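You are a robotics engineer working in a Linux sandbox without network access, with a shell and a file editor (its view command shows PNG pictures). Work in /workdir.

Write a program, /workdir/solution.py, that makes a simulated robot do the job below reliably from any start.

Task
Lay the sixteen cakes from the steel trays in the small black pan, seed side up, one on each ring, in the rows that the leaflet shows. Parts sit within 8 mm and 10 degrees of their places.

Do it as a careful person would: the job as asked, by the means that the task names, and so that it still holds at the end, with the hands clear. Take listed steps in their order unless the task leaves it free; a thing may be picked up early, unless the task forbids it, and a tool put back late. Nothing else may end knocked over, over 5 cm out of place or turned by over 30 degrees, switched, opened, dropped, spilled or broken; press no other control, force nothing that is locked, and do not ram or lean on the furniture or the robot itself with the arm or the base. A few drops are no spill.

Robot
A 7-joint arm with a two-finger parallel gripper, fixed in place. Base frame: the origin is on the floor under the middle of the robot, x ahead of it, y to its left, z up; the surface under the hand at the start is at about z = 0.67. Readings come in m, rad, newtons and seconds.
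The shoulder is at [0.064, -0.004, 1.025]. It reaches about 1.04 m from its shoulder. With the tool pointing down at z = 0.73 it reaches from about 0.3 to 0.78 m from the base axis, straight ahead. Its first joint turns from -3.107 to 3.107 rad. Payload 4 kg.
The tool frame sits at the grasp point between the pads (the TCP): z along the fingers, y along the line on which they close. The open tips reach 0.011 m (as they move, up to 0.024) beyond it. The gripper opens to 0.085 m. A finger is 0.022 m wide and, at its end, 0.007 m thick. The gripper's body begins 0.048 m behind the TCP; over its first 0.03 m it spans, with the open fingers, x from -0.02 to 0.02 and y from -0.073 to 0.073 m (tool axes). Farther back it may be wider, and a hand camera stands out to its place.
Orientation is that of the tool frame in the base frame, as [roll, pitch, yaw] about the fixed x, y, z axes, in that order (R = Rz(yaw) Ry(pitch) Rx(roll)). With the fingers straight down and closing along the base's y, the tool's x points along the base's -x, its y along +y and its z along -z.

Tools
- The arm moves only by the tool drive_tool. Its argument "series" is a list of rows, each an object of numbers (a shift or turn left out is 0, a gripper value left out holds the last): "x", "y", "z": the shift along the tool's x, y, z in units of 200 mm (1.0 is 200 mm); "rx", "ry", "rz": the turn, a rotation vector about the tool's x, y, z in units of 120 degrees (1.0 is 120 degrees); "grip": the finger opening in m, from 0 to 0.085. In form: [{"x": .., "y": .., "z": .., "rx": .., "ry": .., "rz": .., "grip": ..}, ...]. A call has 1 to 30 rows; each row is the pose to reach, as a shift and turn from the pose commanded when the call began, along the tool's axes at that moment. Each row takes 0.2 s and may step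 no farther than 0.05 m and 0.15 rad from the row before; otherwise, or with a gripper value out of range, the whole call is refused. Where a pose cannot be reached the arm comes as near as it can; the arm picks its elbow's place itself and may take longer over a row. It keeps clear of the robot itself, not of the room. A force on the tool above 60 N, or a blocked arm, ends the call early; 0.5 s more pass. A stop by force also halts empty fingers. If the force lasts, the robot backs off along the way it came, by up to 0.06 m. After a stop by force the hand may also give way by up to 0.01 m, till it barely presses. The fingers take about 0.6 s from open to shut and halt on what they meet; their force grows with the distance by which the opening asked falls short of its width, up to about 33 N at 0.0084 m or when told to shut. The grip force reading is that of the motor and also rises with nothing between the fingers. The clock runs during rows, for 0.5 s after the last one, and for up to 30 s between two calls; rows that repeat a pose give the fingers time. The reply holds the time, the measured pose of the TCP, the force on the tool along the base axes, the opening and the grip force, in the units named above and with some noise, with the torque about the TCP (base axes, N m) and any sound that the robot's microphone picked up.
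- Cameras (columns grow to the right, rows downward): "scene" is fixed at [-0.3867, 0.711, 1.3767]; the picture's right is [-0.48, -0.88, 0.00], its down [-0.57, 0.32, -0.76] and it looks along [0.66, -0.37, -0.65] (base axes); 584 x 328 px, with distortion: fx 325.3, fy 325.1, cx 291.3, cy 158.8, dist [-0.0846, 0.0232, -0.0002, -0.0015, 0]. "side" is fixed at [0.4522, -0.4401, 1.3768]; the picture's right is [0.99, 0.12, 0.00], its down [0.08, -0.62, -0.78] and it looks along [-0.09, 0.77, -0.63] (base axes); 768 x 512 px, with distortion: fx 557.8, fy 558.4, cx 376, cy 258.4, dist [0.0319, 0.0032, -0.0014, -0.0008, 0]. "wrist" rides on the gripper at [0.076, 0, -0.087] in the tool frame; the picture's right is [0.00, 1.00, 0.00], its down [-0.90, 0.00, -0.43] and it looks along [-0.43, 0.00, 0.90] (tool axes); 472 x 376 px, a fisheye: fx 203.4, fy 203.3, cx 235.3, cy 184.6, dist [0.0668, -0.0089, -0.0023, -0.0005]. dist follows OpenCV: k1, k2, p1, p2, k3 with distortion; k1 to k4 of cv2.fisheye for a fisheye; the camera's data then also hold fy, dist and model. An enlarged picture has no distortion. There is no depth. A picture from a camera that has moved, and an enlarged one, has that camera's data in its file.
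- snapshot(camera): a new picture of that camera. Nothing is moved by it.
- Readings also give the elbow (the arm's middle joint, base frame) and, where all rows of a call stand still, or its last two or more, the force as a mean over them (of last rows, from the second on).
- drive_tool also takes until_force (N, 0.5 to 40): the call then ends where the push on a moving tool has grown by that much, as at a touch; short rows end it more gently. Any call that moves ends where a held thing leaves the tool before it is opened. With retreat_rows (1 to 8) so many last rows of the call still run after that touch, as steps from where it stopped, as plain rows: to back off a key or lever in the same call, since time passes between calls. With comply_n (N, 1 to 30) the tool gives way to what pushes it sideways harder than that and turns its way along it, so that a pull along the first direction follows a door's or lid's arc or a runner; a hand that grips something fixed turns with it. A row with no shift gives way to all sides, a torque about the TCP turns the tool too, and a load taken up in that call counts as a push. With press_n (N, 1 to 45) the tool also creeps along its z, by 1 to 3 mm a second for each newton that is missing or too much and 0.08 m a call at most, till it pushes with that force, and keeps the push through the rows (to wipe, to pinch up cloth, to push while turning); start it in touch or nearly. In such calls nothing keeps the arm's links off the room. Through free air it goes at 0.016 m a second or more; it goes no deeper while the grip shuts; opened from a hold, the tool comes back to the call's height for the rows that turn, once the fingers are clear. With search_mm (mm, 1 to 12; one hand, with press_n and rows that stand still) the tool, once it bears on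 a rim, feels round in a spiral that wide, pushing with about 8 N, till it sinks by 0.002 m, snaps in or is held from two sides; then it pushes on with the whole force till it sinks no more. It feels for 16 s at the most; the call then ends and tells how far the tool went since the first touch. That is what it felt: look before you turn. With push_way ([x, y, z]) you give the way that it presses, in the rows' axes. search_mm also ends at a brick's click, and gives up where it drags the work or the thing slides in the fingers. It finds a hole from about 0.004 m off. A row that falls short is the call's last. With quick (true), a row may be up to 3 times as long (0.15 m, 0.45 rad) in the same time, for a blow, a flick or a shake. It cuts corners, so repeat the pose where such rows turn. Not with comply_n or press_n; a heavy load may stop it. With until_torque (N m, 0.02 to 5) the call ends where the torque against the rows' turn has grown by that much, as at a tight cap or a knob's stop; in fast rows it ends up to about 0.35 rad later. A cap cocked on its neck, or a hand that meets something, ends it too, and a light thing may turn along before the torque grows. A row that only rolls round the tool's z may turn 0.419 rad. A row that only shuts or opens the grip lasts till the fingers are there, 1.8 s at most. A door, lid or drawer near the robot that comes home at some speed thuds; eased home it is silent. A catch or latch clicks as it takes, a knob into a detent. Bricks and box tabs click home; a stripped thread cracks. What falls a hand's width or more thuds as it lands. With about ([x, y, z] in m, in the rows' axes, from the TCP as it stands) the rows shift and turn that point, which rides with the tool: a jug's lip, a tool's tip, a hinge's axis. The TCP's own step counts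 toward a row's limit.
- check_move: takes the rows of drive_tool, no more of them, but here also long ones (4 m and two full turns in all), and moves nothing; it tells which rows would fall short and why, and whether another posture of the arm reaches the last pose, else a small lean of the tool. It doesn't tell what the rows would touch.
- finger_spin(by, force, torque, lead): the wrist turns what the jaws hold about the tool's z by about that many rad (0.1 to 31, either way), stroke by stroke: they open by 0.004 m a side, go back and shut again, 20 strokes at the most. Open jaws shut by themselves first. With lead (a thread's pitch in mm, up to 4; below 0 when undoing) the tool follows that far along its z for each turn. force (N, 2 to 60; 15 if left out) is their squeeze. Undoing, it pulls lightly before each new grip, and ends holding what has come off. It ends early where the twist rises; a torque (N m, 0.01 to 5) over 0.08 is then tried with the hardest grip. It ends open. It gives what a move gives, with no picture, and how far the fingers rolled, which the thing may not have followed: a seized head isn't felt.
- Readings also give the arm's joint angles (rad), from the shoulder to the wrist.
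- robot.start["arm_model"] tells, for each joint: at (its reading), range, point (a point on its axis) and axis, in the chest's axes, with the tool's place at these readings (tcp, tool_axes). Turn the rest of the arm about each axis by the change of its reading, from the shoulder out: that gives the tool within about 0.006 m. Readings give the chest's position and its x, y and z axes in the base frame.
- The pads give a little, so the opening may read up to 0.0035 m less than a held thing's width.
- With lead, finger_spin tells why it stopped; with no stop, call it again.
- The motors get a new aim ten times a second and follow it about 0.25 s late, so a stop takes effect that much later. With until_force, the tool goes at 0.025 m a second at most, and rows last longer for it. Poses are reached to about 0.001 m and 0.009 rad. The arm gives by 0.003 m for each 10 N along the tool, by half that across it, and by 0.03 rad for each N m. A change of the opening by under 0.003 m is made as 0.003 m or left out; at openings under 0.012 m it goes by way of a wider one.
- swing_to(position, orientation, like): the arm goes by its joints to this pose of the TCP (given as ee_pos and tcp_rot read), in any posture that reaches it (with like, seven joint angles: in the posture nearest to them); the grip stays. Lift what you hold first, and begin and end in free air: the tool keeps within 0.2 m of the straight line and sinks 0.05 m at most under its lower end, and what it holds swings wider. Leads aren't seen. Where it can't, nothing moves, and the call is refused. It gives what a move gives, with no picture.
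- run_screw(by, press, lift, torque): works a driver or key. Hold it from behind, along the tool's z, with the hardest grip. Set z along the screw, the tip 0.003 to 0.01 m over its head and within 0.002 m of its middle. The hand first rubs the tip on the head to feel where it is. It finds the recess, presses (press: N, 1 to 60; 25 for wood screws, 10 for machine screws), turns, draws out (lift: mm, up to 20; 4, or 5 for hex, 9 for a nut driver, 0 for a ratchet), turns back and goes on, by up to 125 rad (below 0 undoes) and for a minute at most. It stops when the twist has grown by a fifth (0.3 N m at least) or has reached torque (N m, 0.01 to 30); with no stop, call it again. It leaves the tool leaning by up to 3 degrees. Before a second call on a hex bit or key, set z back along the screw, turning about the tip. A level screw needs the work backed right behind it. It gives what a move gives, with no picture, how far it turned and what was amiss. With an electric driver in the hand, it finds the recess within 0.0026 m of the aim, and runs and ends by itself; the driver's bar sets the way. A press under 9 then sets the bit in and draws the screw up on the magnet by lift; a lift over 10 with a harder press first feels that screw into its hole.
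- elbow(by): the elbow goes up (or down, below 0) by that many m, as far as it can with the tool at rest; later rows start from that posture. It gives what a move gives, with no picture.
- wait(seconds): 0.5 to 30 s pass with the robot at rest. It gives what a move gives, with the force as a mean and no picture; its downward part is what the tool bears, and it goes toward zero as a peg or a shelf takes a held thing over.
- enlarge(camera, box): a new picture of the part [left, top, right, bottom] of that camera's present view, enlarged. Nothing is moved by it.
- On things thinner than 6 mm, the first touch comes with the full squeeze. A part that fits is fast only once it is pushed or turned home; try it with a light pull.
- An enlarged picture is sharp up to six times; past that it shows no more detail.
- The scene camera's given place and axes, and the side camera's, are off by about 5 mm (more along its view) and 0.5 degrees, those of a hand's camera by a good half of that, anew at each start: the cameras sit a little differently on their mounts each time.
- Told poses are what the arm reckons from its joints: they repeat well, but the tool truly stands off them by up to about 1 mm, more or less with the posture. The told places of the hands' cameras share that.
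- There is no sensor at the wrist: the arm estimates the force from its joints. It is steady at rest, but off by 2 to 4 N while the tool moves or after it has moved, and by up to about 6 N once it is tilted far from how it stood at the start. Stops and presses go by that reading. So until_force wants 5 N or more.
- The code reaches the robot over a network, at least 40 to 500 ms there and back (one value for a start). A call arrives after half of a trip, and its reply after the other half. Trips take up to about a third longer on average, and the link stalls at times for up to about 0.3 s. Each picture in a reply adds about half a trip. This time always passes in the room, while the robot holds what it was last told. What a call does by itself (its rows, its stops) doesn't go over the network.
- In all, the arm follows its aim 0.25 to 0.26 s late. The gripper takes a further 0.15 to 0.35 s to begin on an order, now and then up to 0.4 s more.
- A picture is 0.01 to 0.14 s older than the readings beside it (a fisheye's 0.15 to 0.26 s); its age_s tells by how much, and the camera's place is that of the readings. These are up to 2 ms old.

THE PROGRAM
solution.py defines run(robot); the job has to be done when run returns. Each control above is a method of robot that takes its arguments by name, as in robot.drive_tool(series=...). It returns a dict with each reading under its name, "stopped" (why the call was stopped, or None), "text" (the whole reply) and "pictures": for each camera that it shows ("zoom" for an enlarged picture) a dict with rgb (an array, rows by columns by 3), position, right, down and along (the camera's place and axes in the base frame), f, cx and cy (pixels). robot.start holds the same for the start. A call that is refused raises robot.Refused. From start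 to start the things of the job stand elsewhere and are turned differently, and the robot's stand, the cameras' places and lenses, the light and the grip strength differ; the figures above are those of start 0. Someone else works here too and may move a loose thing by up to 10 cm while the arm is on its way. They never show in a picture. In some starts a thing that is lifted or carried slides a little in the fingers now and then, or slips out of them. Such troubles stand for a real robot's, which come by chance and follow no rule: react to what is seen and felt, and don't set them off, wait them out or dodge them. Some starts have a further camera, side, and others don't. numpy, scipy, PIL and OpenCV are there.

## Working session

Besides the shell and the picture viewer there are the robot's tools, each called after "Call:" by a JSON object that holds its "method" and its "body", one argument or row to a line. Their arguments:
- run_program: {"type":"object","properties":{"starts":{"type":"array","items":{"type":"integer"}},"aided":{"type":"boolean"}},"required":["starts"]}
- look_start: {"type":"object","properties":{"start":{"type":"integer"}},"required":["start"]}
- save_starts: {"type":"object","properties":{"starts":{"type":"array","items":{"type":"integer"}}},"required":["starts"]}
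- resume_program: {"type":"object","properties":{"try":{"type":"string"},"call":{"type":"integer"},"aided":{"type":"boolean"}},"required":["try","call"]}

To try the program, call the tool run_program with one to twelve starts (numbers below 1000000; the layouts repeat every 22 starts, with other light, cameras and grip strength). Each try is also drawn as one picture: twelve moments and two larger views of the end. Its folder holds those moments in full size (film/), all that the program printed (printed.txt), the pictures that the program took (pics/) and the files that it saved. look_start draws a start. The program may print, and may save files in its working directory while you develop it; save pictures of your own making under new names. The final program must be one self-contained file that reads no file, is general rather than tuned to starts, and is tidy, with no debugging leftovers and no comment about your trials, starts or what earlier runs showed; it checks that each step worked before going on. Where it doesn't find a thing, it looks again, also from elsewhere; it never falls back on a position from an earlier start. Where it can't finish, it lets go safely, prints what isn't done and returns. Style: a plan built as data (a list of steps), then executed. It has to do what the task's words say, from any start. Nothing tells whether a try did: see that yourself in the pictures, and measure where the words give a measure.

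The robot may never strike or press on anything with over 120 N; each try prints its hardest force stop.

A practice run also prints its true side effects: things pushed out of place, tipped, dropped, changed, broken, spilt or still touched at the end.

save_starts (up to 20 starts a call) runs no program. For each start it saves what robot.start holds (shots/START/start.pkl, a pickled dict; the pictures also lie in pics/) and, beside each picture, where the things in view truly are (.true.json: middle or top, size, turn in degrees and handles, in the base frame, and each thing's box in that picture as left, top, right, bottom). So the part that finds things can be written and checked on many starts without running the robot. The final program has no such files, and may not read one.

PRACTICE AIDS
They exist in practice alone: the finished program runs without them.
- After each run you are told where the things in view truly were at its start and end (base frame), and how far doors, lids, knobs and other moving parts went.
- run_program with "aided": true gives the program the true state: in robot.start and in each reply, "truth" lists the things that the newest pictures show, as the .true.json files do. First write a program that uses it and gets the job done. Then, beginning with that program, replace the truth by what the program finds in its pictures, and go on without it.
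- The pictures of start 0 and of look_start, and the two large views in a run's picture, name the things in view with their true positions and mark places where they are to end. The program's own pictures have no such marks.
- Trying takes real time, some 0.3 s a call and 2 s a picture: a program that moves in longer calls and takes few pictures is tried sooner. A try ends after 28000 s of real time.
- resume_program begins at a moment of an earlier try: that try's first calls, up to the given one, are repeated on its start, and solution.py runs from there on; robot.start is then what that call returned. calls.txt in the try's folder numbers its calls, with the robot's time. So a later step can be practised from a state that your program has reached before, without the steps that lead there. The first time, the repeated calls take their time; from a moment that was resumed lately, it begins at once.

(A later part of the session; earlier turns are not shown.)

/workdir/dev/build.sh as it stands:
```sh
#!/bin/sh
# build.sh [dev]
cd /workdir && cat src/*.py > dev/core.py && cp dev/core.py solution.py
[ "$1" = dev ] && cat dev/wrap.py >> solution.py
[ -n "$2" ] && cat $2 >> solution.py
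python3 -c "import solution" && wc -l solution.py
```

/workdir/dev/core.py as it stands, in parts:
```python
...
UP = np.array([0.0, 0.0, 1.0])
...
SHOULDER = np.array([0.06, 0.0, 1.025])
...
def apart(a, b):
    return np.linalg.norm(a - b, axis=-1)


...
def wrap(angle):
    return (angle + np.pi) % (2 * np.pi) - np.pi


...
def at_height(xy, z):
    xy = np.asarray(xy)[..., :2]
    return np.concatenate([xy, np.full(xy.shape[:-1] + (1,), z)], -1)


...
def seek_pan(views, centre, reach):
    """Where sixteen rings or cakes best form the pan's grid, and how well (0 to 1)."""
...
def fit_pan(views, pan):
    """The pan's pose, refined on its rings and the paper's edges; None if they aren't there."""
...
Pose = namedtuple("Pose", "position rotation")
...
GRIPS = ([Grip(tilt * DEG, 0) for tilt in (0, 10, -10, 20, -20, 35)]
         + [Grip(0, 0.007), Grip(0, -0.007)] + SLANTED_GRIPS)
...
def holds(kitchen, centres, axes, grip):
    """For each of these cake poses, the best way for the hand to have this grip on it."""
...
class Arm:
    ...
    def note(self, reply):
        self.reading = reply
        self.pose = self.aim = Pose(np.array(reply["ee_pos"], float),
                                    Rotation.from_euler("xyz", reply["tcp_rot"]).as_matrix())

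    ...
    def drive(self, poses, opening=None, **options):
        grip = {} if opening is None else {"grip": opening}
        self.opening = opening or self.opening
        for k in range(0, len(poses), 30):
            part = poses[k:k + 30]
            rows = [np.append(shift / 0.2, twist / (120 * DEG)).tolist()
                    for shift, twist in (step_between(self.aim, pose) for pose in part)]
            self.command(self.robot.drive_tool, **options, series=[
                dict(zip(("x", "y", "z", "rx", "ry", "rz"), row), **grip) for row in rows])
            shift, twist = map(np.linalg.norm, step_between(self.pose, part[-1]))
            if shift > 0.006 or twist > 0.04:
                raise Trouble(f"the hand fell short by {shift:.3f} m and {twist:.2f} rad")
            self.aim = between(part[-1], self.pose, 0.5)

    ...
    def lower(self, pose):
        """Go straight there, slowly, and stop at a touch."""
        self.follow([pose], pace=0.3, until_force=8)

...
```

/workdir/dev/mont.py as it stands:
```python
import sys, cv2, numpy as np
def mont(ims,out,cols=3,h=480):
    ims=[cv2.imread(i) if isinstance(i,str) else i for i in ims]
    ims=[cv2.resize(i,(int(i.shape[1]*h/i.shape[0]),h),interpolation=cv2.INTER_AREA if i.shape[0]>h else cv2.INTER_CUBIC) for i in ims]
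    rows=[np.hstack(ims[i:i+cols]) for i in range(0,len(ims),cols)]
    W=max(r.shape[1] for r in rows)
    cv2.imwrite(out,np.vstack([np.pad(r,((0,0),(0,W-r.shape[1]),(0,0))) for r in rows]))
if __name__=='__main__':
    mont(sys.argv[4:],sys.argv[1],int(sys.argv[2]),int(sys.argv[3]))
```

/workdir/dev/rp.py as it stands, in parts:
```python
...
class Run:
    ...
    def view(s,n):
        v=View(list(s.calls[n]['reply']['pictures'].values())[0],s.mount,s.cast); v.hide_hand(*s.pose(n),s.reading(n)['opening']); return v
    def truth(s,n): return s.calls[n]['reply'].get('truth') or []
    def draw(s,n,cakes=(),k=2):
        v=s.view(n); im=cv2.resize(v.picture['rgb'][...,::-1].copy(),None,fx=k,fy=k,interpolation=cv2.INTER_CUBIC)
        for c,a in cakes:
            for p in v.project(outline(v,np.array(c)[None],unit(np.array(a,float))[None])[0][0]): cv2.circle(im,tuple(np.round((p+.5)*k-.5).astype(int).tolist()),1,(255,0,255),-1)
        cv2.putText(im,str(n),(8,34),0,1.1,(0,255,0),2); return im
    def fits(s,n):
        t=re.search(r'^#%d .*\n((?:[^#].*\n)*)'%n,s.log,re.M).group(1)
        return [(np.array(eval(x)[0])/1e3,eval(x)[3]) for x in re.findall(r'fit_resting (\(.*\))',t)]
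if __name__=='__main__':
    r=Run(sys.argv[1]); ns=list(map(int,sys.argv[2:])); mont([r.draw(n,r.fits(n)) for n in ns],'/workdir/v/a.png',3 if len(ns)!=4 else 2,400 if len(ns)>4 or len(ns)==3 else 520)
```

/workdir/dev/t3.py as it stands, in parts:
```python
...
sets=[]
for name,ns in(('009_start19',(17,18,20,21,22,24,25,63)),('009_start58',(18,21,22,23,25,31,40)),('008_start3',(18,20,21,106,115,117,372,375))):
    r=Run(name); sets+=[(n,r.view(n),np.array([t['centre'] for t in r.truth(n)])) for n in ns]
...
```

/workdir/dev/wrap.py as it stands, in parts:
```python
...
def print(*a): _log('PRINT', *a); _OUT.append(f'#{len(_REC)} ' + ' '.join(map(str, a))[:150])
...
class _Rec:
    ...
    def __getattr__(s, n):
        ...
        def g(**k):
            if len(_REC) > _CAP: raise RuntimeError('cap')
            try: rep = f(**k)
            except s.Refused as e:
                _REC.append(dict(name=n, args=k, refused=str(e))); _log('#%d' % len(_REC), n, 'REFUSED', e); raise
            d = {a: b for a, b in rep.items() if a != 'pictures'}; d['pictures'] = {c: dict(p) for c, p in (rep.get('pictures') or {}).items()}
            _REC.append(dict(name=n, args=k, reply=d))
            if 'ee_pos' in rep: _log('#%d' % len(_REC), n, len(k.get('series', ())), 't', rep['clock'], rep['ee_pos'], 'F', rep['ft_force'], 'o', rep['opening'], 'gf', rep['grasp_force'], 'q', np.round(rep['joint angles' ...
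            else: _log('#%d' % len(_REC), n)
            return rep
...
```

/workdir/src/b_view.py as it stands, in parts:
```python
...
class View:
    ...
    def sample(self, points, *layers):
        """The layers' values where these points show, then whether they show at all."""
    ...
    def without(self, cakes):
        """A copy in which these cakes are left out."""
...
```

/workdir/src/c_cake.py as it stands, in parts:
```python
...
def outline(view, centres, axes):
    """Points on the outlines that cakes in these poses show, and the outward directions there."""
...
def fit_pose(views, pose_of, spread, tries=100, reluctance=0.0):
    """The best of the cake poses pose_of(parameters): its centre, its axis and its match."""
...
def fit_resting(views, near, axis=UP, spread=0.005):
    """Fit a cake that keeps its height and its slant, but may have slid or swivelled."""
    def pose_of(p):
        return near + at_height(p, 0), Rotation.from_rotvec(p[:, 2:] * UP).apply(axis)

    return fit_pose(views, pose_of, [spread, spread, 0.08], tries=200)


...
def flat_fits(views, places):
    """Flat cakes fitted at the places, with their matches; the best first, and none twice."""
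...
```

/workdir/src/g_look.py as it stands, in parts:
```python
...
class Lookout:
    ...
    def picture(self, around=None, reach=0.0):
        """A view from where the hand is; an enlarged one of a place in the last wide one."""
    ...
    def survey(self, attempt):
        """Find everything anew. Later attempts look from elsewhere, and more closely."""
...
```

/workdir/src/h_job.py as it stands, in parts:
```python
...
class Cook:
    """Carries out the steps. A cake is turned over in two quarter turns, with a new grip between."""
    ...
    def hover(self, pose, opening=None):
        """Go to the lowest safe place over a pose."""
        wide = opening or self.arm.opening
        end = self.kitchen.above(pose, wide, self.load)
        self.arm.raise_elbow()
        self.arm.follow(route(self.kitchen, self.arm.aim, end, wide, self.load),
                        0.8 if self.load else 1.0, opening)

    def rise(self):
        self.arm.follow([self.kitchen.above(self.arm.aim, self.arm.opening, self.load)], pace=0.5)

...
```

```bash
cd /workdir && grep -B3 -A2 'stopped in row.*one $' runs/010_start58/log.txt | sed 's/drive_tool/dt/; s/, /,/g; s/; the commanded.*//; s/q \[[^]]*\]//' | grep -v PRINT | cut -c1-170; cat > dev/sv.py <<'E'
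"""survey fits vs truth: sv.py RUN"""
from rp import *
def surveys(r):
    for m in re.finditer(r'#(\d+) snapshot\n    seek_pan.*\n    fit_pan.*\n#\d+ enlarge',r.log):
        ns=[n for n in r.pics if n>=int(m.group(1))]; out=[]
        for n in ns:
            if r.calls[n]['name']=='snapshot' and out and r.calls[out[-1]]['name']=='snapshot': out.pop()
            out.append(n)
            if len(out)==11: yield out; break
def alltruth(r,ns):
    T=[]
    for n in ns:
        for t in r.truth(n):
            if all(apart(np.array(t['centre']),np.array(u['centre']))>0.008 for u in T): T.append(t)
    return T
if __name__=='__main__':
  r=Run(sys.argv[1])
  for ns in surveys(r):
    V=[r.view(n) for n in ns]; T=alltruth(r,ns); fits=flat_fits(V,[np.array([*t['centre'][:2],0.683]) for t in T])
    print(ns[0],len(T),'odd',[(t['centre'],t['tilt']) for t in T if 3<t['tilt']<177],'weak',[((c.centre[:2]*1e3).round().tolist(),round(float(m),2),c.face) for c,m in fits.items() if m<0.62 or not c.face])
E
cd dev; python3 sv.py 010_start58; python3 sv.py 010_start19; grep -B1 cakes_near ../runs/010_start58/log.txt | grep enlarge | tr '\n' ' '
```

```text
#45 snapshot
    fit_resting ([182.6,642.5,683.0],'moved',[-0.5,-0.0,0.0],[0.0,0.0,1.0],'match 0.46') 0.0s
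#46 dt 7 t 80.2 [0.1826,0.6418,0.6965] F [-1.3,-0.6,0.5] o 0.0665 gf 0.0   
#47 dt 2 t 82.6 [0.1824,0.6421,0.6956] F [-0.2,1.3,-0.1] o 0.0465 gf 1.4  stopped in row 2: the held thing left the tool
#48 dt 6 t 84.5 [0.1826,0.642,0.7438] F [-0.5,0.6,-1.5] o 0.0465 gf 2.1   
#49 dt 11 t 87.4 [0.29,0.391,0.7442] F [-0.9,0.5,-0.5] o 0.0465 gf 1.5   
--
    fit_resting ([700.2,198.6,683.0],'moved',[-0.5,0.2,0.0],[0.0,0.0,1.0],'match 0.52') 0.0s
#145 dt 7 t 262.5 [0.7003,0.1989,0.6965] F [1.4,0.1,0.4] o 0.0665 gf 0.0   
#146 dt 2 t 264.0 [0.7007,0.1991,0.6986] F [0.0,-0.1,3.0] o 0.0423 gf 24.4   
#147 dt 6 t 264.8 [0.7001,0.1986,0.7074] F [0.9,-0.1,-1.7] o 0.0465 gf 7.2  stopped in row 2: the held thing left the tool
#148 dt 4 t 265.8 [0.6999,0.1987,0.7005] F [-0.8,0.1,-1.4] o 0.0542 gf 1.4  stopped in row 3: the held thing left the tool
#149 dt 2 t 267.3 [0.6998,0.1987,0.7006] F [-0.7,0.1,-1.2] o 0.0592 gf 0.0   
#150 dt 5 t 268.9 [0.6998,0.1989,0.742] F [-1.9,1.0,-1.1] o 0.0592 gf 0.1   
--
    fit_resting ([700.8,200.6,688.2],'moved',[0.9,1.3,0.0],[-0.14,0.45,0.88],'match 0.67') 0.0s
#212 dt 7 t 381.0 [0.6988,0.2053,0.7034] F [0.0,0.4,0.3] o 0.0665 gf 0.0   
#213 dt 2 t 382.4 [0.7002,0.2058,0.7072] F [-1.0,0.4,3.8] o 0.0458 gf 4.9   
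#214 dt 6 t 383.5 [0.6983,0.2045,0.7346] F [-1.3,0.8,-0.7] o 0.0444 gf 0.1  stopped in row 3: the held thing left the tool
#215 dt 2 t 385.0 [0.6984,0.2045,0.7343] F [-0.1,-0.4,-2.2] o 0.0595 gf 0.0   
--
    fit_resting ([128.0,697.7,688.0],'moved',[-1.1,0.6,0.0],[0.13,-0.4,0.91],'match 0.45') 0.0s
#313 dt 9 t 602.8 [0.1303,0.6954,0.7038] F [-0.3,-0.2,-1.9] o 0.0665 gf 0.1   
#314 dt 2 t 604.7 [0.1303,0.6955,0.7048] F [0.1,-1.1,0.2] o 0.0465 gf 5.9   
#315 dt 7 t 606.1 [0.1296,0.6946,0.7624] F [0.9,0.2,-1.0] o 0.0451 gf 0.0  stopped in row 5: the held thing left the tool
#316 dt 2 t 607.5 [0.1296,0.6946,0.7625] F [-0.5,0.0,-1.0] o 0.0592 gf 0.1   
--
#426 dt 9 t 850.1 [0.0866,0.5497,0.6983] F [-0.7,2.4,3.2] o 0.0665 gf 0.1   
#427 dt 2 t 851.6 [0.0868,0.5497,0.6991] F [-0.6,2.8,3.5] o 0.0458 gf 5.3   
#428 dt 7 t 853.7 [0.0861,0.5497,0.7744] F [-2.0,-1.8,1.8] o 0.0458 gf 5.7   
#429 dt 30 t 860.3 [0.0697,0.6232,0.7816] F [-2.2,0.7,0.6] o 0.0458 gf 5.1  stopped in row 30: the held thing left the tool
#430 elbow 0 t 863.8 [0.0697,0.6231,0.7816] F [-1.3,0.5,1.1] o 0.0458 gf 5.5   
#431 dt 30 t 870.5 [0.0868,0.5511,0.7745] F [-1.8,1.3,2.4] o 0.0458 gf 5.2   
--
    fit_resting ([704.6,199.0,688.0],'moved',[0.7,1.1,0.0],[-0.15,0.43,0.89],'match 0.67') 0.0s
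#500 dt 7 t 987.3 [0.7034,0.2026,0.7031] F [-1.1,-1.1,0.0] o 0.0665 gf 0.2   
#501 dt 2 t 989.3 [0.7045,0.2041,0.707] F [-2.1,1.0,4.8] o 0.0458 gf 5.1   
#502 dt 6 t 990.1 [0.7036,0.2033,0.7086] F [-0.2,2.0,0.4] o 0.0455 gf 3.3  stopped in row 1: the held thing left the tool
#503 dt 4 t 991.6 [0.7033,0.2035,0.7111] F [-0.6,0.0,1.7] o 0.0448 gf 2.1   
--
    fit_resting ([84.9,548.8,692.3],'moved',[-1.6,0.3,0.0],[0.3,0.61,0.73],'match 0.28') 0.0s
#579 dt 8 t 1161.5 [0.0891,0.5571,0.7054] F [-0.6,1.3,2.3] o 0.0665 gf 0.1   
#580 dt 2 t 1163.0 [0.0889,0.5574,0.7067] F [0.6,1.6,4.1] o 0.0458 gf 4.6   
#581 dt 7 t 1164.3 [0.0891,0.5563,0.7399] F [-2.4,-0.2,2.7] o 0.0441 gf 0.2  stopped in row 3: the held thing left the tool
#582 dt 2 t 1165.8 [0.0892,0.5564,0.7394] F [-3.1,0.1,2.0] o 0.0592 gf 0.0   
18 16 odd [] weak []
154 16 odd [] weak [([184.0, 404.0], 0.64, None), ([701.0, 197.0], 0.61, 'black'), ([84.0, 547.0], 0.57, 'plain')]
186 16 odd [] weak [([702.0, 197.0], 0.58, 'black')]
220 16 odd [] weak [([704.0, 196.0], 0.6, 'black')]
322 16 odd [] weak [([189.0, 404.0], 0.65, None), ([704.0, 198.0], 0.57, 'black')]
444 16 odd [] weak [([189.0, 404.0], 0.63, None), ([705.0, 198.0], 0.58, 'black')]
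474 16 odd [] weak [([705.0, 196.0], 0.57, 'black')]
509 16 odd [] weak []
588 16 odd [] weak [([190.0, 404.0], 0.62, None), ([708.0, 196.0], 0.61, 'black')]
17 16 odd [] weak [([263.0, -506.0], 0.59, 'red')]
51 16 odd [] weak [([294.0, -659.0], 0.62, 'red'), ([640.0, -38.0], 0.6, 'red'), ([250.0, -610.0], 0.58, 'plain'), ([698.0, 16.0], 0.57, 'golden'), ([593.0, 9.0], 0.57, 'plain'), ([263.0, -506.0], 0.54, 'red'), ([307.0, -560.0], 0.54, 'black'), ([203.0, -556.0], 0.52, 'golden'), ([648.0, 64.0], 0.46, 'golden')]
116 16 odd [] weak [([593.0, 8.0], 0.55, 'plain'), ([698.0, 16.0], 0.52, 'golden'), ([648.0, 64.0], 0.36, 'golden')]
307 16 odd [] weak [([203.0, -556.0], 0.6, 'golden')]
482 16 odd [] weak [([698.0, 16.0], 0.61, 'golden'), ([250.0, -610.0], 0.58, 'plain'), ([263.0, -506.0], 0.56, 'red'), ([648.0, 64.0], 0.55, 'golden'), ([306.0, -560.0], 0.53, 'black'), ([203.0, -556.0], 0.52, 'golden')]
#176 enlarge #208 enlarge #266 enlarge #277 enlarge #309 enlarge #400 enlarge #496 enlarge #565 enlarge 
```

```bash
cd /workdir/dev && python3 - <<'E'
from rp import *
r=Run('010_start58')
for n in (47,146,147,148): print(n,r.calls[n]['args'] if n in(146,) else '',repr(r.calls[n]['reply']['text'][:330]))
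for name in ('008_start3','010_start58'):
  r=Run(name); out=[]
  for n,c in enumerate(r.calls):
    if c and c['name']=='drive_tool' and c['args']['series'][0].get('grip')==0.045:
        a,b,d=r.calls[n-1]['reply'],c['reply'],r.calls[n+1]['reply']
        out.append('%d z%.1f dz%.1f dt%.1f o%.1f g%.1f>%.1f dF%.1f%s'%(n,a['ee_pos'][2]*1e3,(b['ee_pos'][2]-a['ee_pos'][2])*1e3,b['clock']-a['clock'],b['opening']*1e3,b['grasp_force'],d['grasp_force'],b['ft_force'][2]-a['ft_force'][2],' STOP' if b['stopped'] else ''))
  print(' | '.join(out))
r=Run('010_start58')
mont([r.draw(n) for n in (144,164,165,166,176,208)],'/workdir/v/a.png',3,420)
E
```

```text
47  "clock: 82.6\nee_pos: [0.1824, 0.6421, 0.6956]\ntcp_rot: [3.14, 0.0, 1.304]\nft_force: [-0.2, 1.3, -0.1]\nmean force: [-1.09, -0.62, 1.53]\nmoment: [-0.13, 0.06, 0.03]\nopening: 0.0465\ngrasp_force: 1.4\njoint angles: [1.374, 1.197, -0.019, 0.958, 0.023, 0.988, -0.087]\nelbow: [0.142, 0.383, 1.178]\njoints allow a turn about the tool's z o"
146 {'series': [{'x': 0.0, 'y': 0.0, 'z': 0.0, 'rx': 0.0, 'ry': 0.0, 'rz': 0.0, 'grip': 0.045}, {'x': 0.0, 'y': 0.0, 'z': 0.0, 'rx': 0.0, 'ry': 0.0, 'rz': 0.0, 'grip': 0.045}]} "clock: 264.0\nee_pos: [0.7007, 0.1991, 0.6986]\ntcp_rot: [-3.14, 0.0, 0.255]\nft_force: [0.0, -0.1, 3.0]\nmean force: [0.69, 0.16, 1.6]\nmoment: [0.0, 0.31, -0.03]\nopening: 0.0423\ngrasp_force: 24.4\njoint angles: [0.323, 1.234, 0.072, 0.853, -0.08, 1.056, -0.005]\nelbow: [0.4391, 0.121, 1.1629]\njoints allow a turn about the tool's z of"
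147  "clock: 264.8\nee_pos: [0.7001, 0.1986, 0.7074]\ntcp_rot: [-3.138, 0.0, 0.255]\nft_force: [0.9, -0.1, -1.7]\nmoment: [0.07, 0.29, -0.17]\nopening: 0.0465\ngrasp_force: 7.2\njoint angles: [0.323, 1.218, 0.07, 0.859, -0.079, 1.066, -0.005]\nelbow: [0.4361, 0.1199, 1.169]\njoints allow a turn about the tool's z of: [3.316, -3.491]\nchest posi"
148  "clock: 265.8\nee_pos: [0.6999, 0.1987, 0.7005]\ntcp_rot: [-3.138, -0.002, 0.257]\nft_force: [-0.8, 0.1, -1.4]\nmoment: [-0.02, 0.01, 0.01]\nopening: 0.0542\ngrasp_force: 1.4\njoint angles: [0.323, 1.229, 0.07, 0.86, -0.079, 1.054, -0.003]\nelbow: [0.438, 0.1202, 1.1662]\njoints allow a turn about the tool's z of: [3.316, -3.491]\nchest po"
108 z696.4 dz1.0 dt1.6 o46.8 g4.3>4.6 dF1.6 | 119 z695.7 dz1.6 dt1.7 o47.2 g4.5>0.1 dF1.5 | 218 z698.8 dz0.4 dt1.7 o46.8 g4.1>4.0 dF1.8 | 229 z697.2 dz0.8 dt2.5 o46.4 g4.8>4.3 dF2.4 | 240 z699.2 dz0.4 dt1.7 o46.8 g4.9>4.4 dF1.5 | 252 z696.8 dz0.9 dt1.8 o46.4 g4.0>3.6 dF1.8 | 264 z697.6 dz-0.1 dt1.9 o46.8 g3.3>3.6 dF0.3 | 275 z695.8 dz2.3 dt1.7 o46.8 g4.7>3.6 dF1.9 | 286 z697.0 dz0.2 dt2.4 o50.1 g17.6>3.5 dF0.3 STOP | 297 z697.0 dz0.8 dt1.9 o46.8 g4.1>4.3 dF1.9 | 308 z699.6 dz1.2 dt1.7 o46.8 g4.1>3.9 dF1.4 | 319 z696.6 dz1.4 dt2.3 o46.8 g5.6>5.1 dF3.6 | 330 z698.7 dz1.2 dt1.6 o46.4 g3.9>3.9 dF1.8 | 341 z698.7 dz1.0 dt1.9 o46.8 g4.5>4.1 dF1.7 | 352 z698.2 dz1.0 dt1.7 o46.8 g3.9>3.4 dF0.7 | 363 z709.1 dz0.4 dt2.2 o41.6 g20.7>2.9 dF0.7 | 377 z697.6 dz0.8 dt1.7 o46.8 g4.9>4.2 dF1.5 | 481 z708.9 dz0.5 dt1.7 o46.8 g3.5>3.8 dF1.5 | 493 z696.3 dz0.4 dt3.0 o47.6 g9.1>4.1 dF3.0 STOP | 505 z696.2 dz0.7 dt1.7 o46.4 g4.0>3.8 dF0.2 | 516 z696.0 dz1.4 dt1.7 o46.8 g4.7>4.6 dF2.0 | 527 z696.9 dz0.3 dt2.5 o48.4 g29.8>4.0 dF-0.3 STOP | 539 z708.5 dz1.0 dt1.8 o46.8 g4.4>3.4 dF1.0 | 621 z697.3 dz1.5 dt1.7 o47.2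 g4.5>4.1 dF3.0 | 632 z696.9 dz1.0 dt2.2 o44.5 g8.2>4.6 dF1.8 | 645 z709.5 dz0.4 dt1.6 o46.4 g4.6>4.4 dF1.2 | 726 z696.1 dz1.7 dt1.7 o46.8 g4.8>3.8 dF2.1 | 737 z697.7 dz0.8 dt1.6 o46.8 g4.1>4.1 dF1.3 | 838 z709.1 dz1.0 dt1.6 o47.2 g4.9>4.1 dF2.6 | 916 z698.9 dz0.8 dt1.8 o46.8 g4.0>3.7 dF1.5
36 z695.9 dz0.7 dt1.5 o46.9 g4.6>3.9 dF0.9 | 47 z696.5 dz-0.9 dt2.4 o46.5 g1.4>2.1 dF-0.6 STOP | 58 z698.6 dz1.1 dt1.5 o46.9 g5.2>5.0 dF0.6 | 69 z698.2 dz1.2 dt2.0 o45.8 g5.1>4.9 dF2.7 | 80 z696.3 dz1.1 dt1.5 o45.8 g5.9>6.5 dF0.7 | 91 z697.0 dz1.3 dt2.2 o46.5 g5.6>4.9 dF2.0 | 102 z696.3 dz1.0 dt1.5 o46.5 g4.2>4.4 dF2.1 | 113 z698.0 dz1.1 dt1.5 o46.5 g4.4>4.3 dF1.8 | 124 z698.6 dz0.8 dt1.4 o46.9 g4.6>4.2 dF1.0 | 135 z696.8 dz0.7 dt1.6 o45.8 g4.9>4.5 dF2.3 | 146 z696.5 dz2.1 dt1.5 o42.3 g24.4>7.2 dF2.6 | 180 z707.1 dz0.1 dt1.4 o45.1 g0.1>0.0 dF-0.2 | 213 z703.4 dz3.8 dt1.4 o45.8 g4.9>0.1 dF3.5 | 314 z703.8 dz1.0 dt1.9 o46.5 g5.9>0.0 dF2.1 | 404 z696.5 dz0.5 dt1.7 o46.5 g4.6>4.2 dF1.9 | 416 z699.0 dz1.1 dt1.5 o46.9 g4.7>4.4 dF1.2 | 427 z698.3 dz0.8 dt1.5 o45.8 g5.3>5.7 dF0.3 | 501 z703.1 dz3.9 dt2.0 o45.8 g5.1>3.3 dF4.8 | 580 z705.4 dz1.3 dt1.5 o45.8 g4.6>0.2 dF1.8
```

View /workdir/v/a.png

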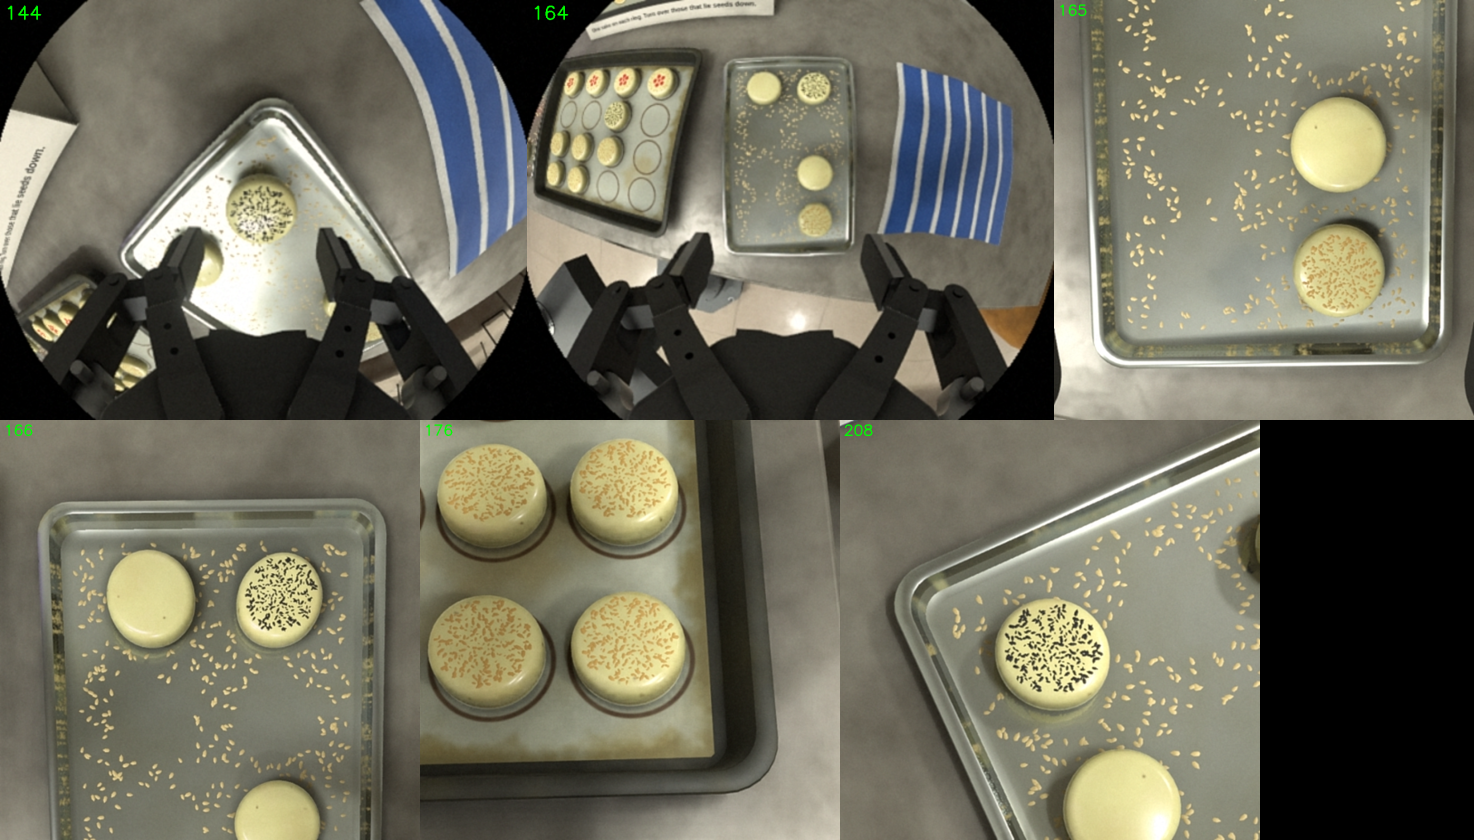

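```bash
cd /workdir && cat > dev/x1.py <<'E'

def _width(cook, cake):
    cook.lookout.picture(); v = cook.lookout.picture(cake.centre, 0.045); A = v.axes; out = []
    for s in np.arange(0.86, 1.04, 0.005):
        v.axes = A * (s, 1, 1); out.append((fit_pose([v], lambda p: (cake.centre + p, np.tile(UP, (len(p), 1))), [0.003, 0.003, 0.001], 150)[2], s))
    return '%.1f(%.2f)' % (max(out)[1] * 53, max(out)[0])
def _run(robot):
    global _CAP; _CAP = 5000
    cook = Cook(robot); k = cook.kitchen; arm = cook.arm; cook.lookout.survey(0)
    cakes = sorted(k.cakes, key=lambda c: apart(c.centre, SHOULDER))
    for prof, cake in zip(_PROFS, cakes):
        hold = holds(k.without(cake), cake.centre[None], UP[None], GRIPS[0])[0]
        pose = Pose(hold.centre - hold.rotation @ hold.offset, hold.rotation)
        cook.hover(pose, hold.opening); w0 = _width(cook, cake); arm.lower(pose); res = []
        for i in range(14):
            r = robot.drive_tool(series=[{'grip': g / 1e3} for g in prof])
            res.append('%.0f/%.1f%s' % (r['opening'] * 1e4, r['grasp_force'], '!' if r['stopped'] else ''))
            robot.drive_tool(series=[{'grip': 0.066}])
        cook.rise(); _bi.print(prof, w0, _width(cook, cake), ' '.join(res))
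_PROFS = [(45, 45), (55, 52, 49, 46, 46), (54, 51, 48, 48), (48, 48), (55.5, 52.5, 49.5, 49.5), (50, 50), (57, 53.5, 50.3, 47, 47)]
E
dev/build.sh dev dev/x1.py
```

```text
1479 solution.py
```

Call:
{"method": "run_program", "body": {
  "starts": [58,3],
  "aided": true
}}

```text
start 58: the program ran to its end; ended at 433 s after 274 calls; force stops 0; side effects: none; picture: runs/011_start58/film.png
truly, at the start (base frame, m): red stamped cake middle [0.131, 0.594, 0.683], turned -1.0 degrees; red stamped cake middle [0.525, 0.072, 0.683], turned -145.0 degrees; red stamped cake middle [0.663, 0.144, 0.683], turned -66.0 degrees; red stamped cake middle [0.177, 0.745, 0.683], turned -12.0 degrees; black sesame cake middle [0.564, 0.128, 0.683], turned 170.0 degrees; black sesame cake middle [0.083, 0.548, 0.683], turned -37.0 degrees; black sesame cake middle [0.701, 0.199, 0.683], turned -123.0 degrees; black sesame cake middle [0.128, 0.698, 0.683], turned 154.0 degrees; golden sesame cake middle [0.029, 0.605, 0.683], turned -137.0 degrees; golden sesame cake middle [0.628, 0.088, 0.683], turned -133.0 degrees; golden sesame cake middle [0.229, 0.69, 0.683], turned 11.0 degrees; golden sesame cake middle [0.637, 0.243, 0.683], turned 25.0 degrees; golden sesame cake middle [0.59, 0.028, 0.683], turned -37.0 degrees; golden sesame cake middle [0.078, 0.653, 0.683], turned 96.0 degrees; golden sesame cake middle [0.6, 0.186, 0.683], turned -132.0 degrees; golden sesame cake middle [0.181, 0.643, 0.683], turned 43.0 degrees
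truly, at the end (base frame, m): red stamped cake middle [0.132, 0.599, 0.683], turned 1.0 degrees; red stamped cake middle [0.526, 0.073, 0.683], turned -146.0 degrees; red stamped cake middle [0.663, 0.144, 0.683], turned -66.0 degrees; red stamped cake middle [0.177, 0.746, 0.683], turned -12.0 degrees; black sesame cake middle [0.567, 0.129, 0.683], turned 167.0 degrees; black sesame cake middle [0.084, 0.549, 0.683], turned -39.0 degrees; black sesame cake middle [0.701, 0.199, 0.683], turned -123.0 degrees; black sesame cake middle [0.128, 0.698, 0.683], turned 154.0 degrees; golden sesame cake middle [0.029, 0.605, 0.683], turned -137.0 degrees; golden sesame cake middle [0.63, 0.088, 0.683], turned -131.0 degrees; golden sesame cake middle [0.229, 0.69, 0.683], turned 11.0 degrees; golden sesame cake middle [0.637, 0.243, 0.683], turned 25.0 degrees; golden sesame cake middle [0.591, 0.028, 0.683], turned -40.0 degrees; golden sesame cake middle [0.078, 0.653, 0.683], turned 96.0 degrees; golden sesame cake middle [0.601, 0.185, 0.683], turned -132.0 degrees; golden sesame cake middle [0.181, 0.643, 0.683], turned 43.0 degrees
(45, 45) 53.3(0.75) 50.4(0.77) 469/4.7 458/5.9 458/5.8 469/4.0! 458/2.8 458/2.9 451/4.1 458/2.9 458/3.3 458/2.2! 455/2.4 451/3.7 458/3.4 465/3.9!
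(55, 52, 49, 46, 46) 53.0(0.66) 52.2(0.68) 476/2.3! 455/5.0 473/2.4! 455/5.0 455/4.2 473/2.4! 473/2.1! 473/2.7! 465/3.4 455/4.8 473/2.1! 455/4.7 455/5.1 476/2.6!
(54, 51, 48, 48) 53.5(0.76) 52.7(0.77) 476/3.9 476/4.1 476/3.6 476/4.2 476/3.5 476/3.7 476/3.5 476/4.1 486/1.9 486/2.9 476/3.1 483/1.2! 476/3.1 476/2.4
(48, 48) 53.3(0.75) 53.8(0.74) 486/3.6! 430/16.3 486/2.1 479/2.5 486/2.8 479/2.1 483/2.4 493/1.7! 486/2.2 479/2.9 483/2.5 493/2.3! 483/2.4 486/2.4
(55.5, 52.5, 49.5, 49.5) 54.1(0.73) 51.4(0.74) 500/1.3 493/2.1 493/1.8 493/2.0 493/2.4 493/1.6 493/1.9 493/2.4 493/2.0 483/2.6 497/1.0 500/0.9 493/1.8 493/1.5
(50, 50) 54.1(0.74) 54.6(0.74) 504/1.4 486/2.7 500/1.4 504/0.5 508/0.2! 493/1.9 504/1.4 504/0.0! 500/1.3 504/1.2 504/0.0! 504/0.2! 504/0.2! 500/1.3
(57, 53.5, 50.3, 47, 47) 52.7(0.78) 51.1(0.78) 473/4.0 479/2.1! 469/3.9 483/1.8! 483/0.7! 483/0.9! 469/3.6 483/0.9! 483/1.5! 483/1.6! 483/2.3 469/3.5 483/1.5! 469/4.1
 | calls 274 cpu 13

start 3: the program ran to its end; ended at 491 s after 274 calls; force stops 0; side effects: none; picture: runs/011_start3/film.png
truly, at the start (base frame, m): red stamped cake middle [0.118, 0.641, 0.683], turned 1.0 degrees; red stamped cake middle [0.543, 0.163, 0.683], turned -144.0 degrees; red stamped cake middle [0.68, 0.238, 0.683], turned -65.0 degrees; red stamped cake middle [0.159, 0.795, 0.683], turned -10.0 degrees; black sesame cake middle [0.581, 0.22, 0.683], turned 171.0 degrees; black sesame cake middle [0.071, 0.594, 0.683], turned -35.0 degrees; black sesame cake middle [0.717, 0.294, 0.683], turned -122.0 degrees; black sesame cake middle [0.111, 0.746, 0.683], turned 156.0 degrees; golden sesame cake middle [0.015, 0.649, 0.683], turned -135.0 degrees; golden sesame cake middle [0.646, 0.181, 0.683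], turned -132.0 degrees; golden sesame cake middle [0.213, 0.74, 0.683], turned 13.0 degrees; golden sesame cake middle [0.652, 0.336, 0.683], turned 26.0 degrees; golden sesame cake middle [0.608, 0.121, 0.683], turned -36.0 degrees; golden sesame cake middle [0.063, 0.699, 0.683], turned 98.0 degrees; golden sesame cake middle [0.616, 0.278, 0.683], turned -132.0 degrees; golden sesame cake middle [0.166, 0.693, 0.683], turned 45.0 degrees
truly, at the end (base frame, m): red stamped cake middle [0.12, 0.643, 0.683], turned 4.0 degrees; red stamped cake middle [0.546, 0.163, 0.683], turned -144.0 degrees; red stamped cake middle [0.68, 0.238, 0.683], turned -65.0 degrees; red stamped cake middle [0.159, 0.795, 0.683], turned -10.0 degrees; black sesame cake middle [0.583, 0.22, 0.683], turned 172.0 degrees; black sesame cake middle [0.073, 0.596, 0.683], turned -39.0 degrees; black sesame cake middle [0.717, 0.294, 0.683], turned -122.0 degrees; black sesame cake middle [0.111, 0.746, 0.683], turned 156.0 degrees; golden sesame cake middle [0.015, 0.649, 0.683], turned -135.0 degrees; golden sesame cake middle [0.646, 0.183, 0.683], turned -132.0 degrees; golden sesame cake middle [0.213, 0.74, 0.683], turned 13.0 degrees; golden sesame cake middle [0.652, 0.336, 0.683], turned 26.0 degrees; golden sesame cake middle [0.61, 0.12, 0.683], turned -38.0 degrees; golden sesame cake middle [0.063, 0.699, 0.683], turned 98.0 degrees; golden sesame cake middle [0.618, 0.278, 0.683], turned -131.0 degrees; golden sesame cake middle [0.166, 0.693, 0.683], turned 45.0 degrees
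(45, 45) 52.2(0.79) 51.1(0.75) 468/4.3 460/2.1 472/4.3 464/5.2 468/4.4 476/10.4! 468/5.0 468/4.1 472/4.4 464/5.0 468/4.4 464/4.6 464/3.7 464/4.1
(55, 52, 49, 46, 46) 52.2(0.75) 52.5(0.75) 476/1.5! 464/2.5 464/3.0 464/2.8 464/3.2 464/2.4 464/2.9 464/3.4 464/3.3 464/2.8 464/2.9 464/3.3 464/2.7 464/2.8
(54, 51, 48, 48) 54.9(0.65) 54.9(0.66) 480/2.8 480/3.3 480/2.6 484/1.8 484/2.2 484/2.6 484/2.1 484/2.2 484/2.3 484/2.0 484/2.3 484/2.2 484/1.9 484/2.4
(48, 48) 51.7(0.80) 52.2(0.80) 428/14.7 488/2.2 491/1.7! 488/2.3 491/2.0 484/2.2 488/2.3 488/1.6 488/2.4 508/9.7! 484/1.6 488/1.9! 476/3.1 491/1.0!
(55.5, 52.5, 49.5, 49.5) 53.5(0.75) 54.1(0.75) 491/2.3 449/16.7 491/2.2 497/1.5 504/1.1 508/3.3! 501/1.4! 449/16.2 501/1.1 524/0.0! 491/2.5 491/2.6 497/1.9 497/2.1
(50, 50) 52.5(0.73) 54.9(0.74) 508/1.1 504/1.1! 508/1.2 497/1.9 508/0.9! 501/2.2 504/2.1 508/1.1 512/0.2! 595/1.8! 456/17.8 508/1.0 512/0.6! 536/0.2!
(57, 53.5, 50.3, 47, 47) 51.9(0.77) 53.5(0.78) 476/3.6 472/3.6 476/4.2 472/3.3 476/3.3 484/2.7 476/3.8 476/2.9 472/4.1 476/3.7 472/4.1 480/2.7 472/4.1 472/3.4
 | calls 274 cpu 13
```

```bash
cd /workdir && cat > dev/x2.py <<'E'

def _run(robot):
    global _CAP; _CAP = 5000
    cook = Cook(robot); k = cook.kitchen; arm = cook.arm; cook.lookout.survey(0)
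    cakes = sorted(k.cakes, key=lambda c: apart(c.centre, SHOULDER)); f = open('x.txt', 'w')
    S = lambda r: '%.0f/%.1f%s' % (r['opening'] * 1e4, r['grasp_force'], '!' if r['stopped'] else '')
    sg = [1]
    def mv(prof):
        sg[0] *= -1
        t = cook.t; r = robot.drive_tool(series=[{'grip': g / 1e3, 'x': sg[0] * 0.006 * ((i + 1) % 2)} for i, g in enumerate(prof)]); cook.t = r['clock']
        return '%s@%.1f' % (S(r), cook.t - t)
    for (start, profs), cake in zip(_PROFS, cakes):
        hold = holds(k.without(cake), cake.centre[None], UP[None], GRIPS[0])[0]
        pose = Pose(hold.centre - hold.rotation @ hold.offset + 0.001 * UP, hold.rotation)
        cook.hover(pose, hold.opening); arm.lower(pose); res = []
        for i in range(12):
            cook.t = robot.drive_tool(series=[{'grip': start / 1e3}])['clock']
            out = [mv(p) for p in profs]; out.append(S(robot.wait(seconds=0.5))); res.append('>'.join(out))
        arm.note(robot.drive_tool(series=[{'grip': 0.066}]))
        cook.rise(); _bi.print(start, profs, ' '.join(res), file=f)
    f.close()
_PROFS = [(70, [(48,)]), (70, [(48, 48)]), (70, [(48,) * 3]), (70, [(48,) * 5]), (57, [(54,), (51,), (48,)]), (70, [(57,)]), (60, [(57, 57, 54, 54, 51, 51, 51, 48)])]
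E
dev/build.sh dev dev/x2.py
```

```text
1481 solution.py
```

Call:
{"method": "run_program", "body": {
  "starts": [3],
  "aided": true
}}

```text
start 3: the program ran to its end; ended at 565 s after 335 calls; force stops 0; side effects: none; picture: runs/012_start3/film.png
truly, at the start (base frame, m): red stamped cake middle [0.118, 0.641, 0.683], turned 1.0 degrees; red stamped cake middle [0.543, 0.163, 0.683], turned -144.0 degrees; red stamped cake middle [0.68, 0.238, 0.683], turned -65.0 degrees; red stamped cake middle [0.159, 0.795, 0.683], turned -10.0 degrees; black sesame cake middle [0.581, 0.22, 0.683], turned 171.0 degrees; black sesame cake middle [0.071, 0.594, 0.683], turned -35.0 degrees; black sesame cake middle [0.717, 0.294, 0.683], turned -122.0 degrees; black sesame cake middle [0.111, 0.746, 0.683], turned 156.0 degrees; golden sesame cake middle [0.015, 0.649, 0.683], turned -135.0 degrees; golden sesame cake middle [0.646, 0.181, 0.683], turned -132.0 degrees; golden sesame cake middle [0.213, 0.74, 0.683], turned 13.0 degrees; golden sesame cake middle [0.652, 0.336, 0.683], turned 26.0 degrees; golden sesame cake middle [0.608, 0.121, 0.683], turned -36.0 degrees; golden sesame cake middle [0.063, 0.699, 0.683], turned 98.0 degrees; golden sesame cake middle [0.616, 0.278, 0.683], turned -132.0 degrees; golden sesame cake middle [0.166, 0.693, 0.683], turned 45.0 degrees
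truly, at the end (base frame, m): red stamped cake middle [0.119, 0.643, 0.683], turned 6.0 degrees; red stamped cake middle [0.543, 0.162, 0.683], turned -145.0 degrees; red stamped cake middle [0.679, 0.237, 0.683], turned -65.0 degrees; red stamped cake middle [0.159, 0.795, 0.683], turned -10.0 degrees; black sesame cake middle [0.584, 0.221, 0.683], turned 172.0 degrees; black sesame cake middle [0.073, 0.598, 0.683], turned -39.0 degrees; black sesame cake middle [0.717, 0.294, 0.683], turned -122.0 degrees; black sesame cake middle [0.111, 0.746, 0.683], turned 156.0 degrees; golden sesame cake middle [0.015, 0.649, 0.683], turned -135.0 degrees; golden sesame cake middle [0.646, 0.181, 0.683], turned -133.0 degrees; golden sesame cake middle [0.213, 0.74, 0.683], turned 13.0 degrees; golden sesame cake middle [0.652, 0.336, 0.683], turned 26.0 degrees; golden sesame cake middle [0.611, 0.121, 0.683], turned -40.0 degrees; golden sesame cake middle [0.063, 0.699, 0.683], turned 98.0 degrees; golden sesame cake middle [0.616, 0.278, 0.683], turned -132.0 degrees; golden sesame cake middle [0.166, 0.693, 0.683], turned 45.0 degrees
 | calls 335 cpu 7
```

```bash
cd /workdir && cat runs/012_start3/x.txt
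```

```text
70 [(48,)] 491/2.1@1.6>491/2.2 491/2.8@1.7>491/3.3 488/2.9@1.6>488/3.0 436/16.4@1.7>480/0.1 484/2.3@1.6>484/2.8 491/2.5@1.6>491/2.9 488/2.9@1.6>491/2.5 488/2.4@1.6>488/2.7 497/2.4@1.5>491/2.5 488/2.4@1.6>491/3.0 488/2.5@1.5>488/3.0 491/11.8@1.6>491/2.7
70 [(48, 48)] 491/3.2@1.2>488/2.6 488/2.3@1.8>488/2.2 480/9.1@1.7>491/2.6 491/3.7@1.3>488/2.4 488/2.8@1.9>488/2.9 491/2.7@1.5>491/2.7 488/2.4@1.8>488/2.3 488/2.9@1.2>488/3.2 491/1.8@1.4>491/2.7 488/3.0@1.8>488/3.4 484/4.3@1.4>484/2.7 488/2.0@1.8>488/2.4
70 [(48, 48, 48)] 484/2.5@1.5>488/1.9 484/1.4@2.1>488/1.1 460/24.7@1.6>488/2.2 480/8.7@1.5>488/2.3 488/0.8@2.1>488/1.4 484/2.9@1.5>484/1.9 428/1.3!@2.7>491/1.6 488/2.3@1.5>488/2.3 468/20.9@1.6>488/2.0 480/3.6@1.5>480/2.9 488/2.8@1.5>488/1.9 476/8.6@1.5>491/1.8
70 [(48, 48, 48, 48, 48)] 488/2.1@2.0>488/2.5 580/0.1!@2.8>491/2.0 488/2.0@1.9>488/2.3 488/1.4!@2.3>488/2.1 484/2.1@1.9>484/1.8 460/25.4@2.3>491/1.7 488/2.0@1.8>488/2.2 488/1.7!@2.2>488/1.9 480/2.3@1.9>480/3.1 488/2.3@1.9>488/2.6 491/1.1!@2.4>488/1.5 484/2.2@1.9>484/2.1
57 [(54,), (51,), (48,)] 543/0.0@1.6>501/2.2@1.6>488/9.4@1.6>491/1.9 540/0.0@1.5>512/0.5@1.6>488/2.3@1.5>488/2.0 549/0.0@1.6>520/1.1@1.6>480/3.4@1.6>480/2.4 536/0.0@1.6>508/0.6@1.6>488/3.0@1.5>488/2.0 543/0.1@1.6>520/0.3@1.6>488/2.5@1.6>488/1.9 543/0.0@1.6>516/0.3@1.6>484/2.8@1.6>484/2.6 543/0.0@1.6>516/0.3@1.6>484/2.5@1.7>484/2.7 540/0.0@1.6>512/0.2@1.6>484/2.0@1.5>484/2.9 540/0.0@1.6>512/0.6@1.5>484/2.5@1.6>484/2.6 540/0.0@1.6>512/0.8@1.6>480/2.3@1.6>480/2.8 540/0.0@1.6>512/0.7@1.6>488/1.9@1.6>488/2.3 549/0.0@1.7>520/0.3@1.5>488/2.4@1.7>488/2.1
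70 [(57,)] 576/0.1@1.6>576/0.0 576/0.1@1.6>576/0.1 576/0.0@1.6>576/0.1 576/0.1@1.6>576/0.2 576/0.1@1.6>576/0.0 576/0.1@1.5>576/0.0 576/0.0@1.5>576/0.0 576/0.2@1.5>576/0.1 576/0.1@1.6>576/0.0 576/0.2@1.6>576/0.0 576/0.1@1.6>576/0.0 576/0.0@1.6>576/0.1
60 [(57, 57, 54, 54, 51, 51, 51, 48)] 491/1.7!@3.2>488/1.3 480/2.5@3.0>484/2.6 480/2.2@3.0>480/2.2 480/2.2@3.0>480/2.3 491/1.4!@3.4>488/1.6 488/1.8@2.4>488/1.6 484/2.0@3.0>484/1.6 480/1.8@3.0>480/2.5 484/1.0@2.9>484/1.6 460/3.4@2.9>484/1.0 472/2.3@3.0>472/2.4 484/1.1@3.0>484/1.8
```

```bash
cd /workdir/dev && cat > wd.py <<'E'
from rp import *
def widths(v,c,angles):
    """diameters of the outline (mm) in directions near these world headings"""
    c=fit_resting([v],c)[0]; P,N=(x[0] for x in outline(v,c[None],UP[None])); s=np.arange(-0.006,0.004,0.0001)
    y,l,seen=v.sample(P[:,None]+N[:,None]*s[:,None],v.yellow,v.light)
    g=-ndimage.gaussian_filter1d(y,4,axis=1,order=1)/0.25+np.abs(ndimage.gaussian_filter1d(l,4,axis=1,order=1))/0.6; d=s[g.argmax(1)]*1e3
    h=np.arctan2(N[:,1],N[:,0])
    return [53+sum(np.median(d[np.abs(wrap(h-a-k))<0.33]) for k in(0,np.pi)) for a in angles]
if __name__=='__main__':
  ims=[]
  for name in('011_start58','011_start3'):
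    r=Run(name); ns=[n for n in r.pics if r.calls[n]['name']=='enlarge'][-14:]; out=[]
    for n in ns:
        P=r.pose(n); a=np.arctan2(P.rotation[1,1],P.rotation[0,1]); out.append('%.1f'%widths(r.view(n),at_height(P.position,0.683),[a])[0])
    print(name,[a+'>'+b for a,b in zip(out[::2],out[1::2])]); ims+=[r.draw(n,k=1) for n in ns[:2]+ns[6:10]]
  mont(ims,'/workdir/v/a.png',6,260)
  r=Run('010_start58'); print([np.round(widths(r.view(n),np.array([.701,.198,.683]),[0.255+np.pi/2,0.255]),1) for n in (30,166)])
E
python3 wd.py
```

```text
011_start58 ['53.0>50.0', '53.2>51.9', '53.1>52.5', '53.0>52.8', '52.9>52.8', '53.5>53.4', '52.5>51.4']
011_start3 ['53.1>51.9', '53.1>51.4', '53.2>53.2', '53.3>53.2', '53.6>53.5', '52.8>52.9', '52.6>52.6']
[array([41., 41.]), array([50.2, 50.2])]
```

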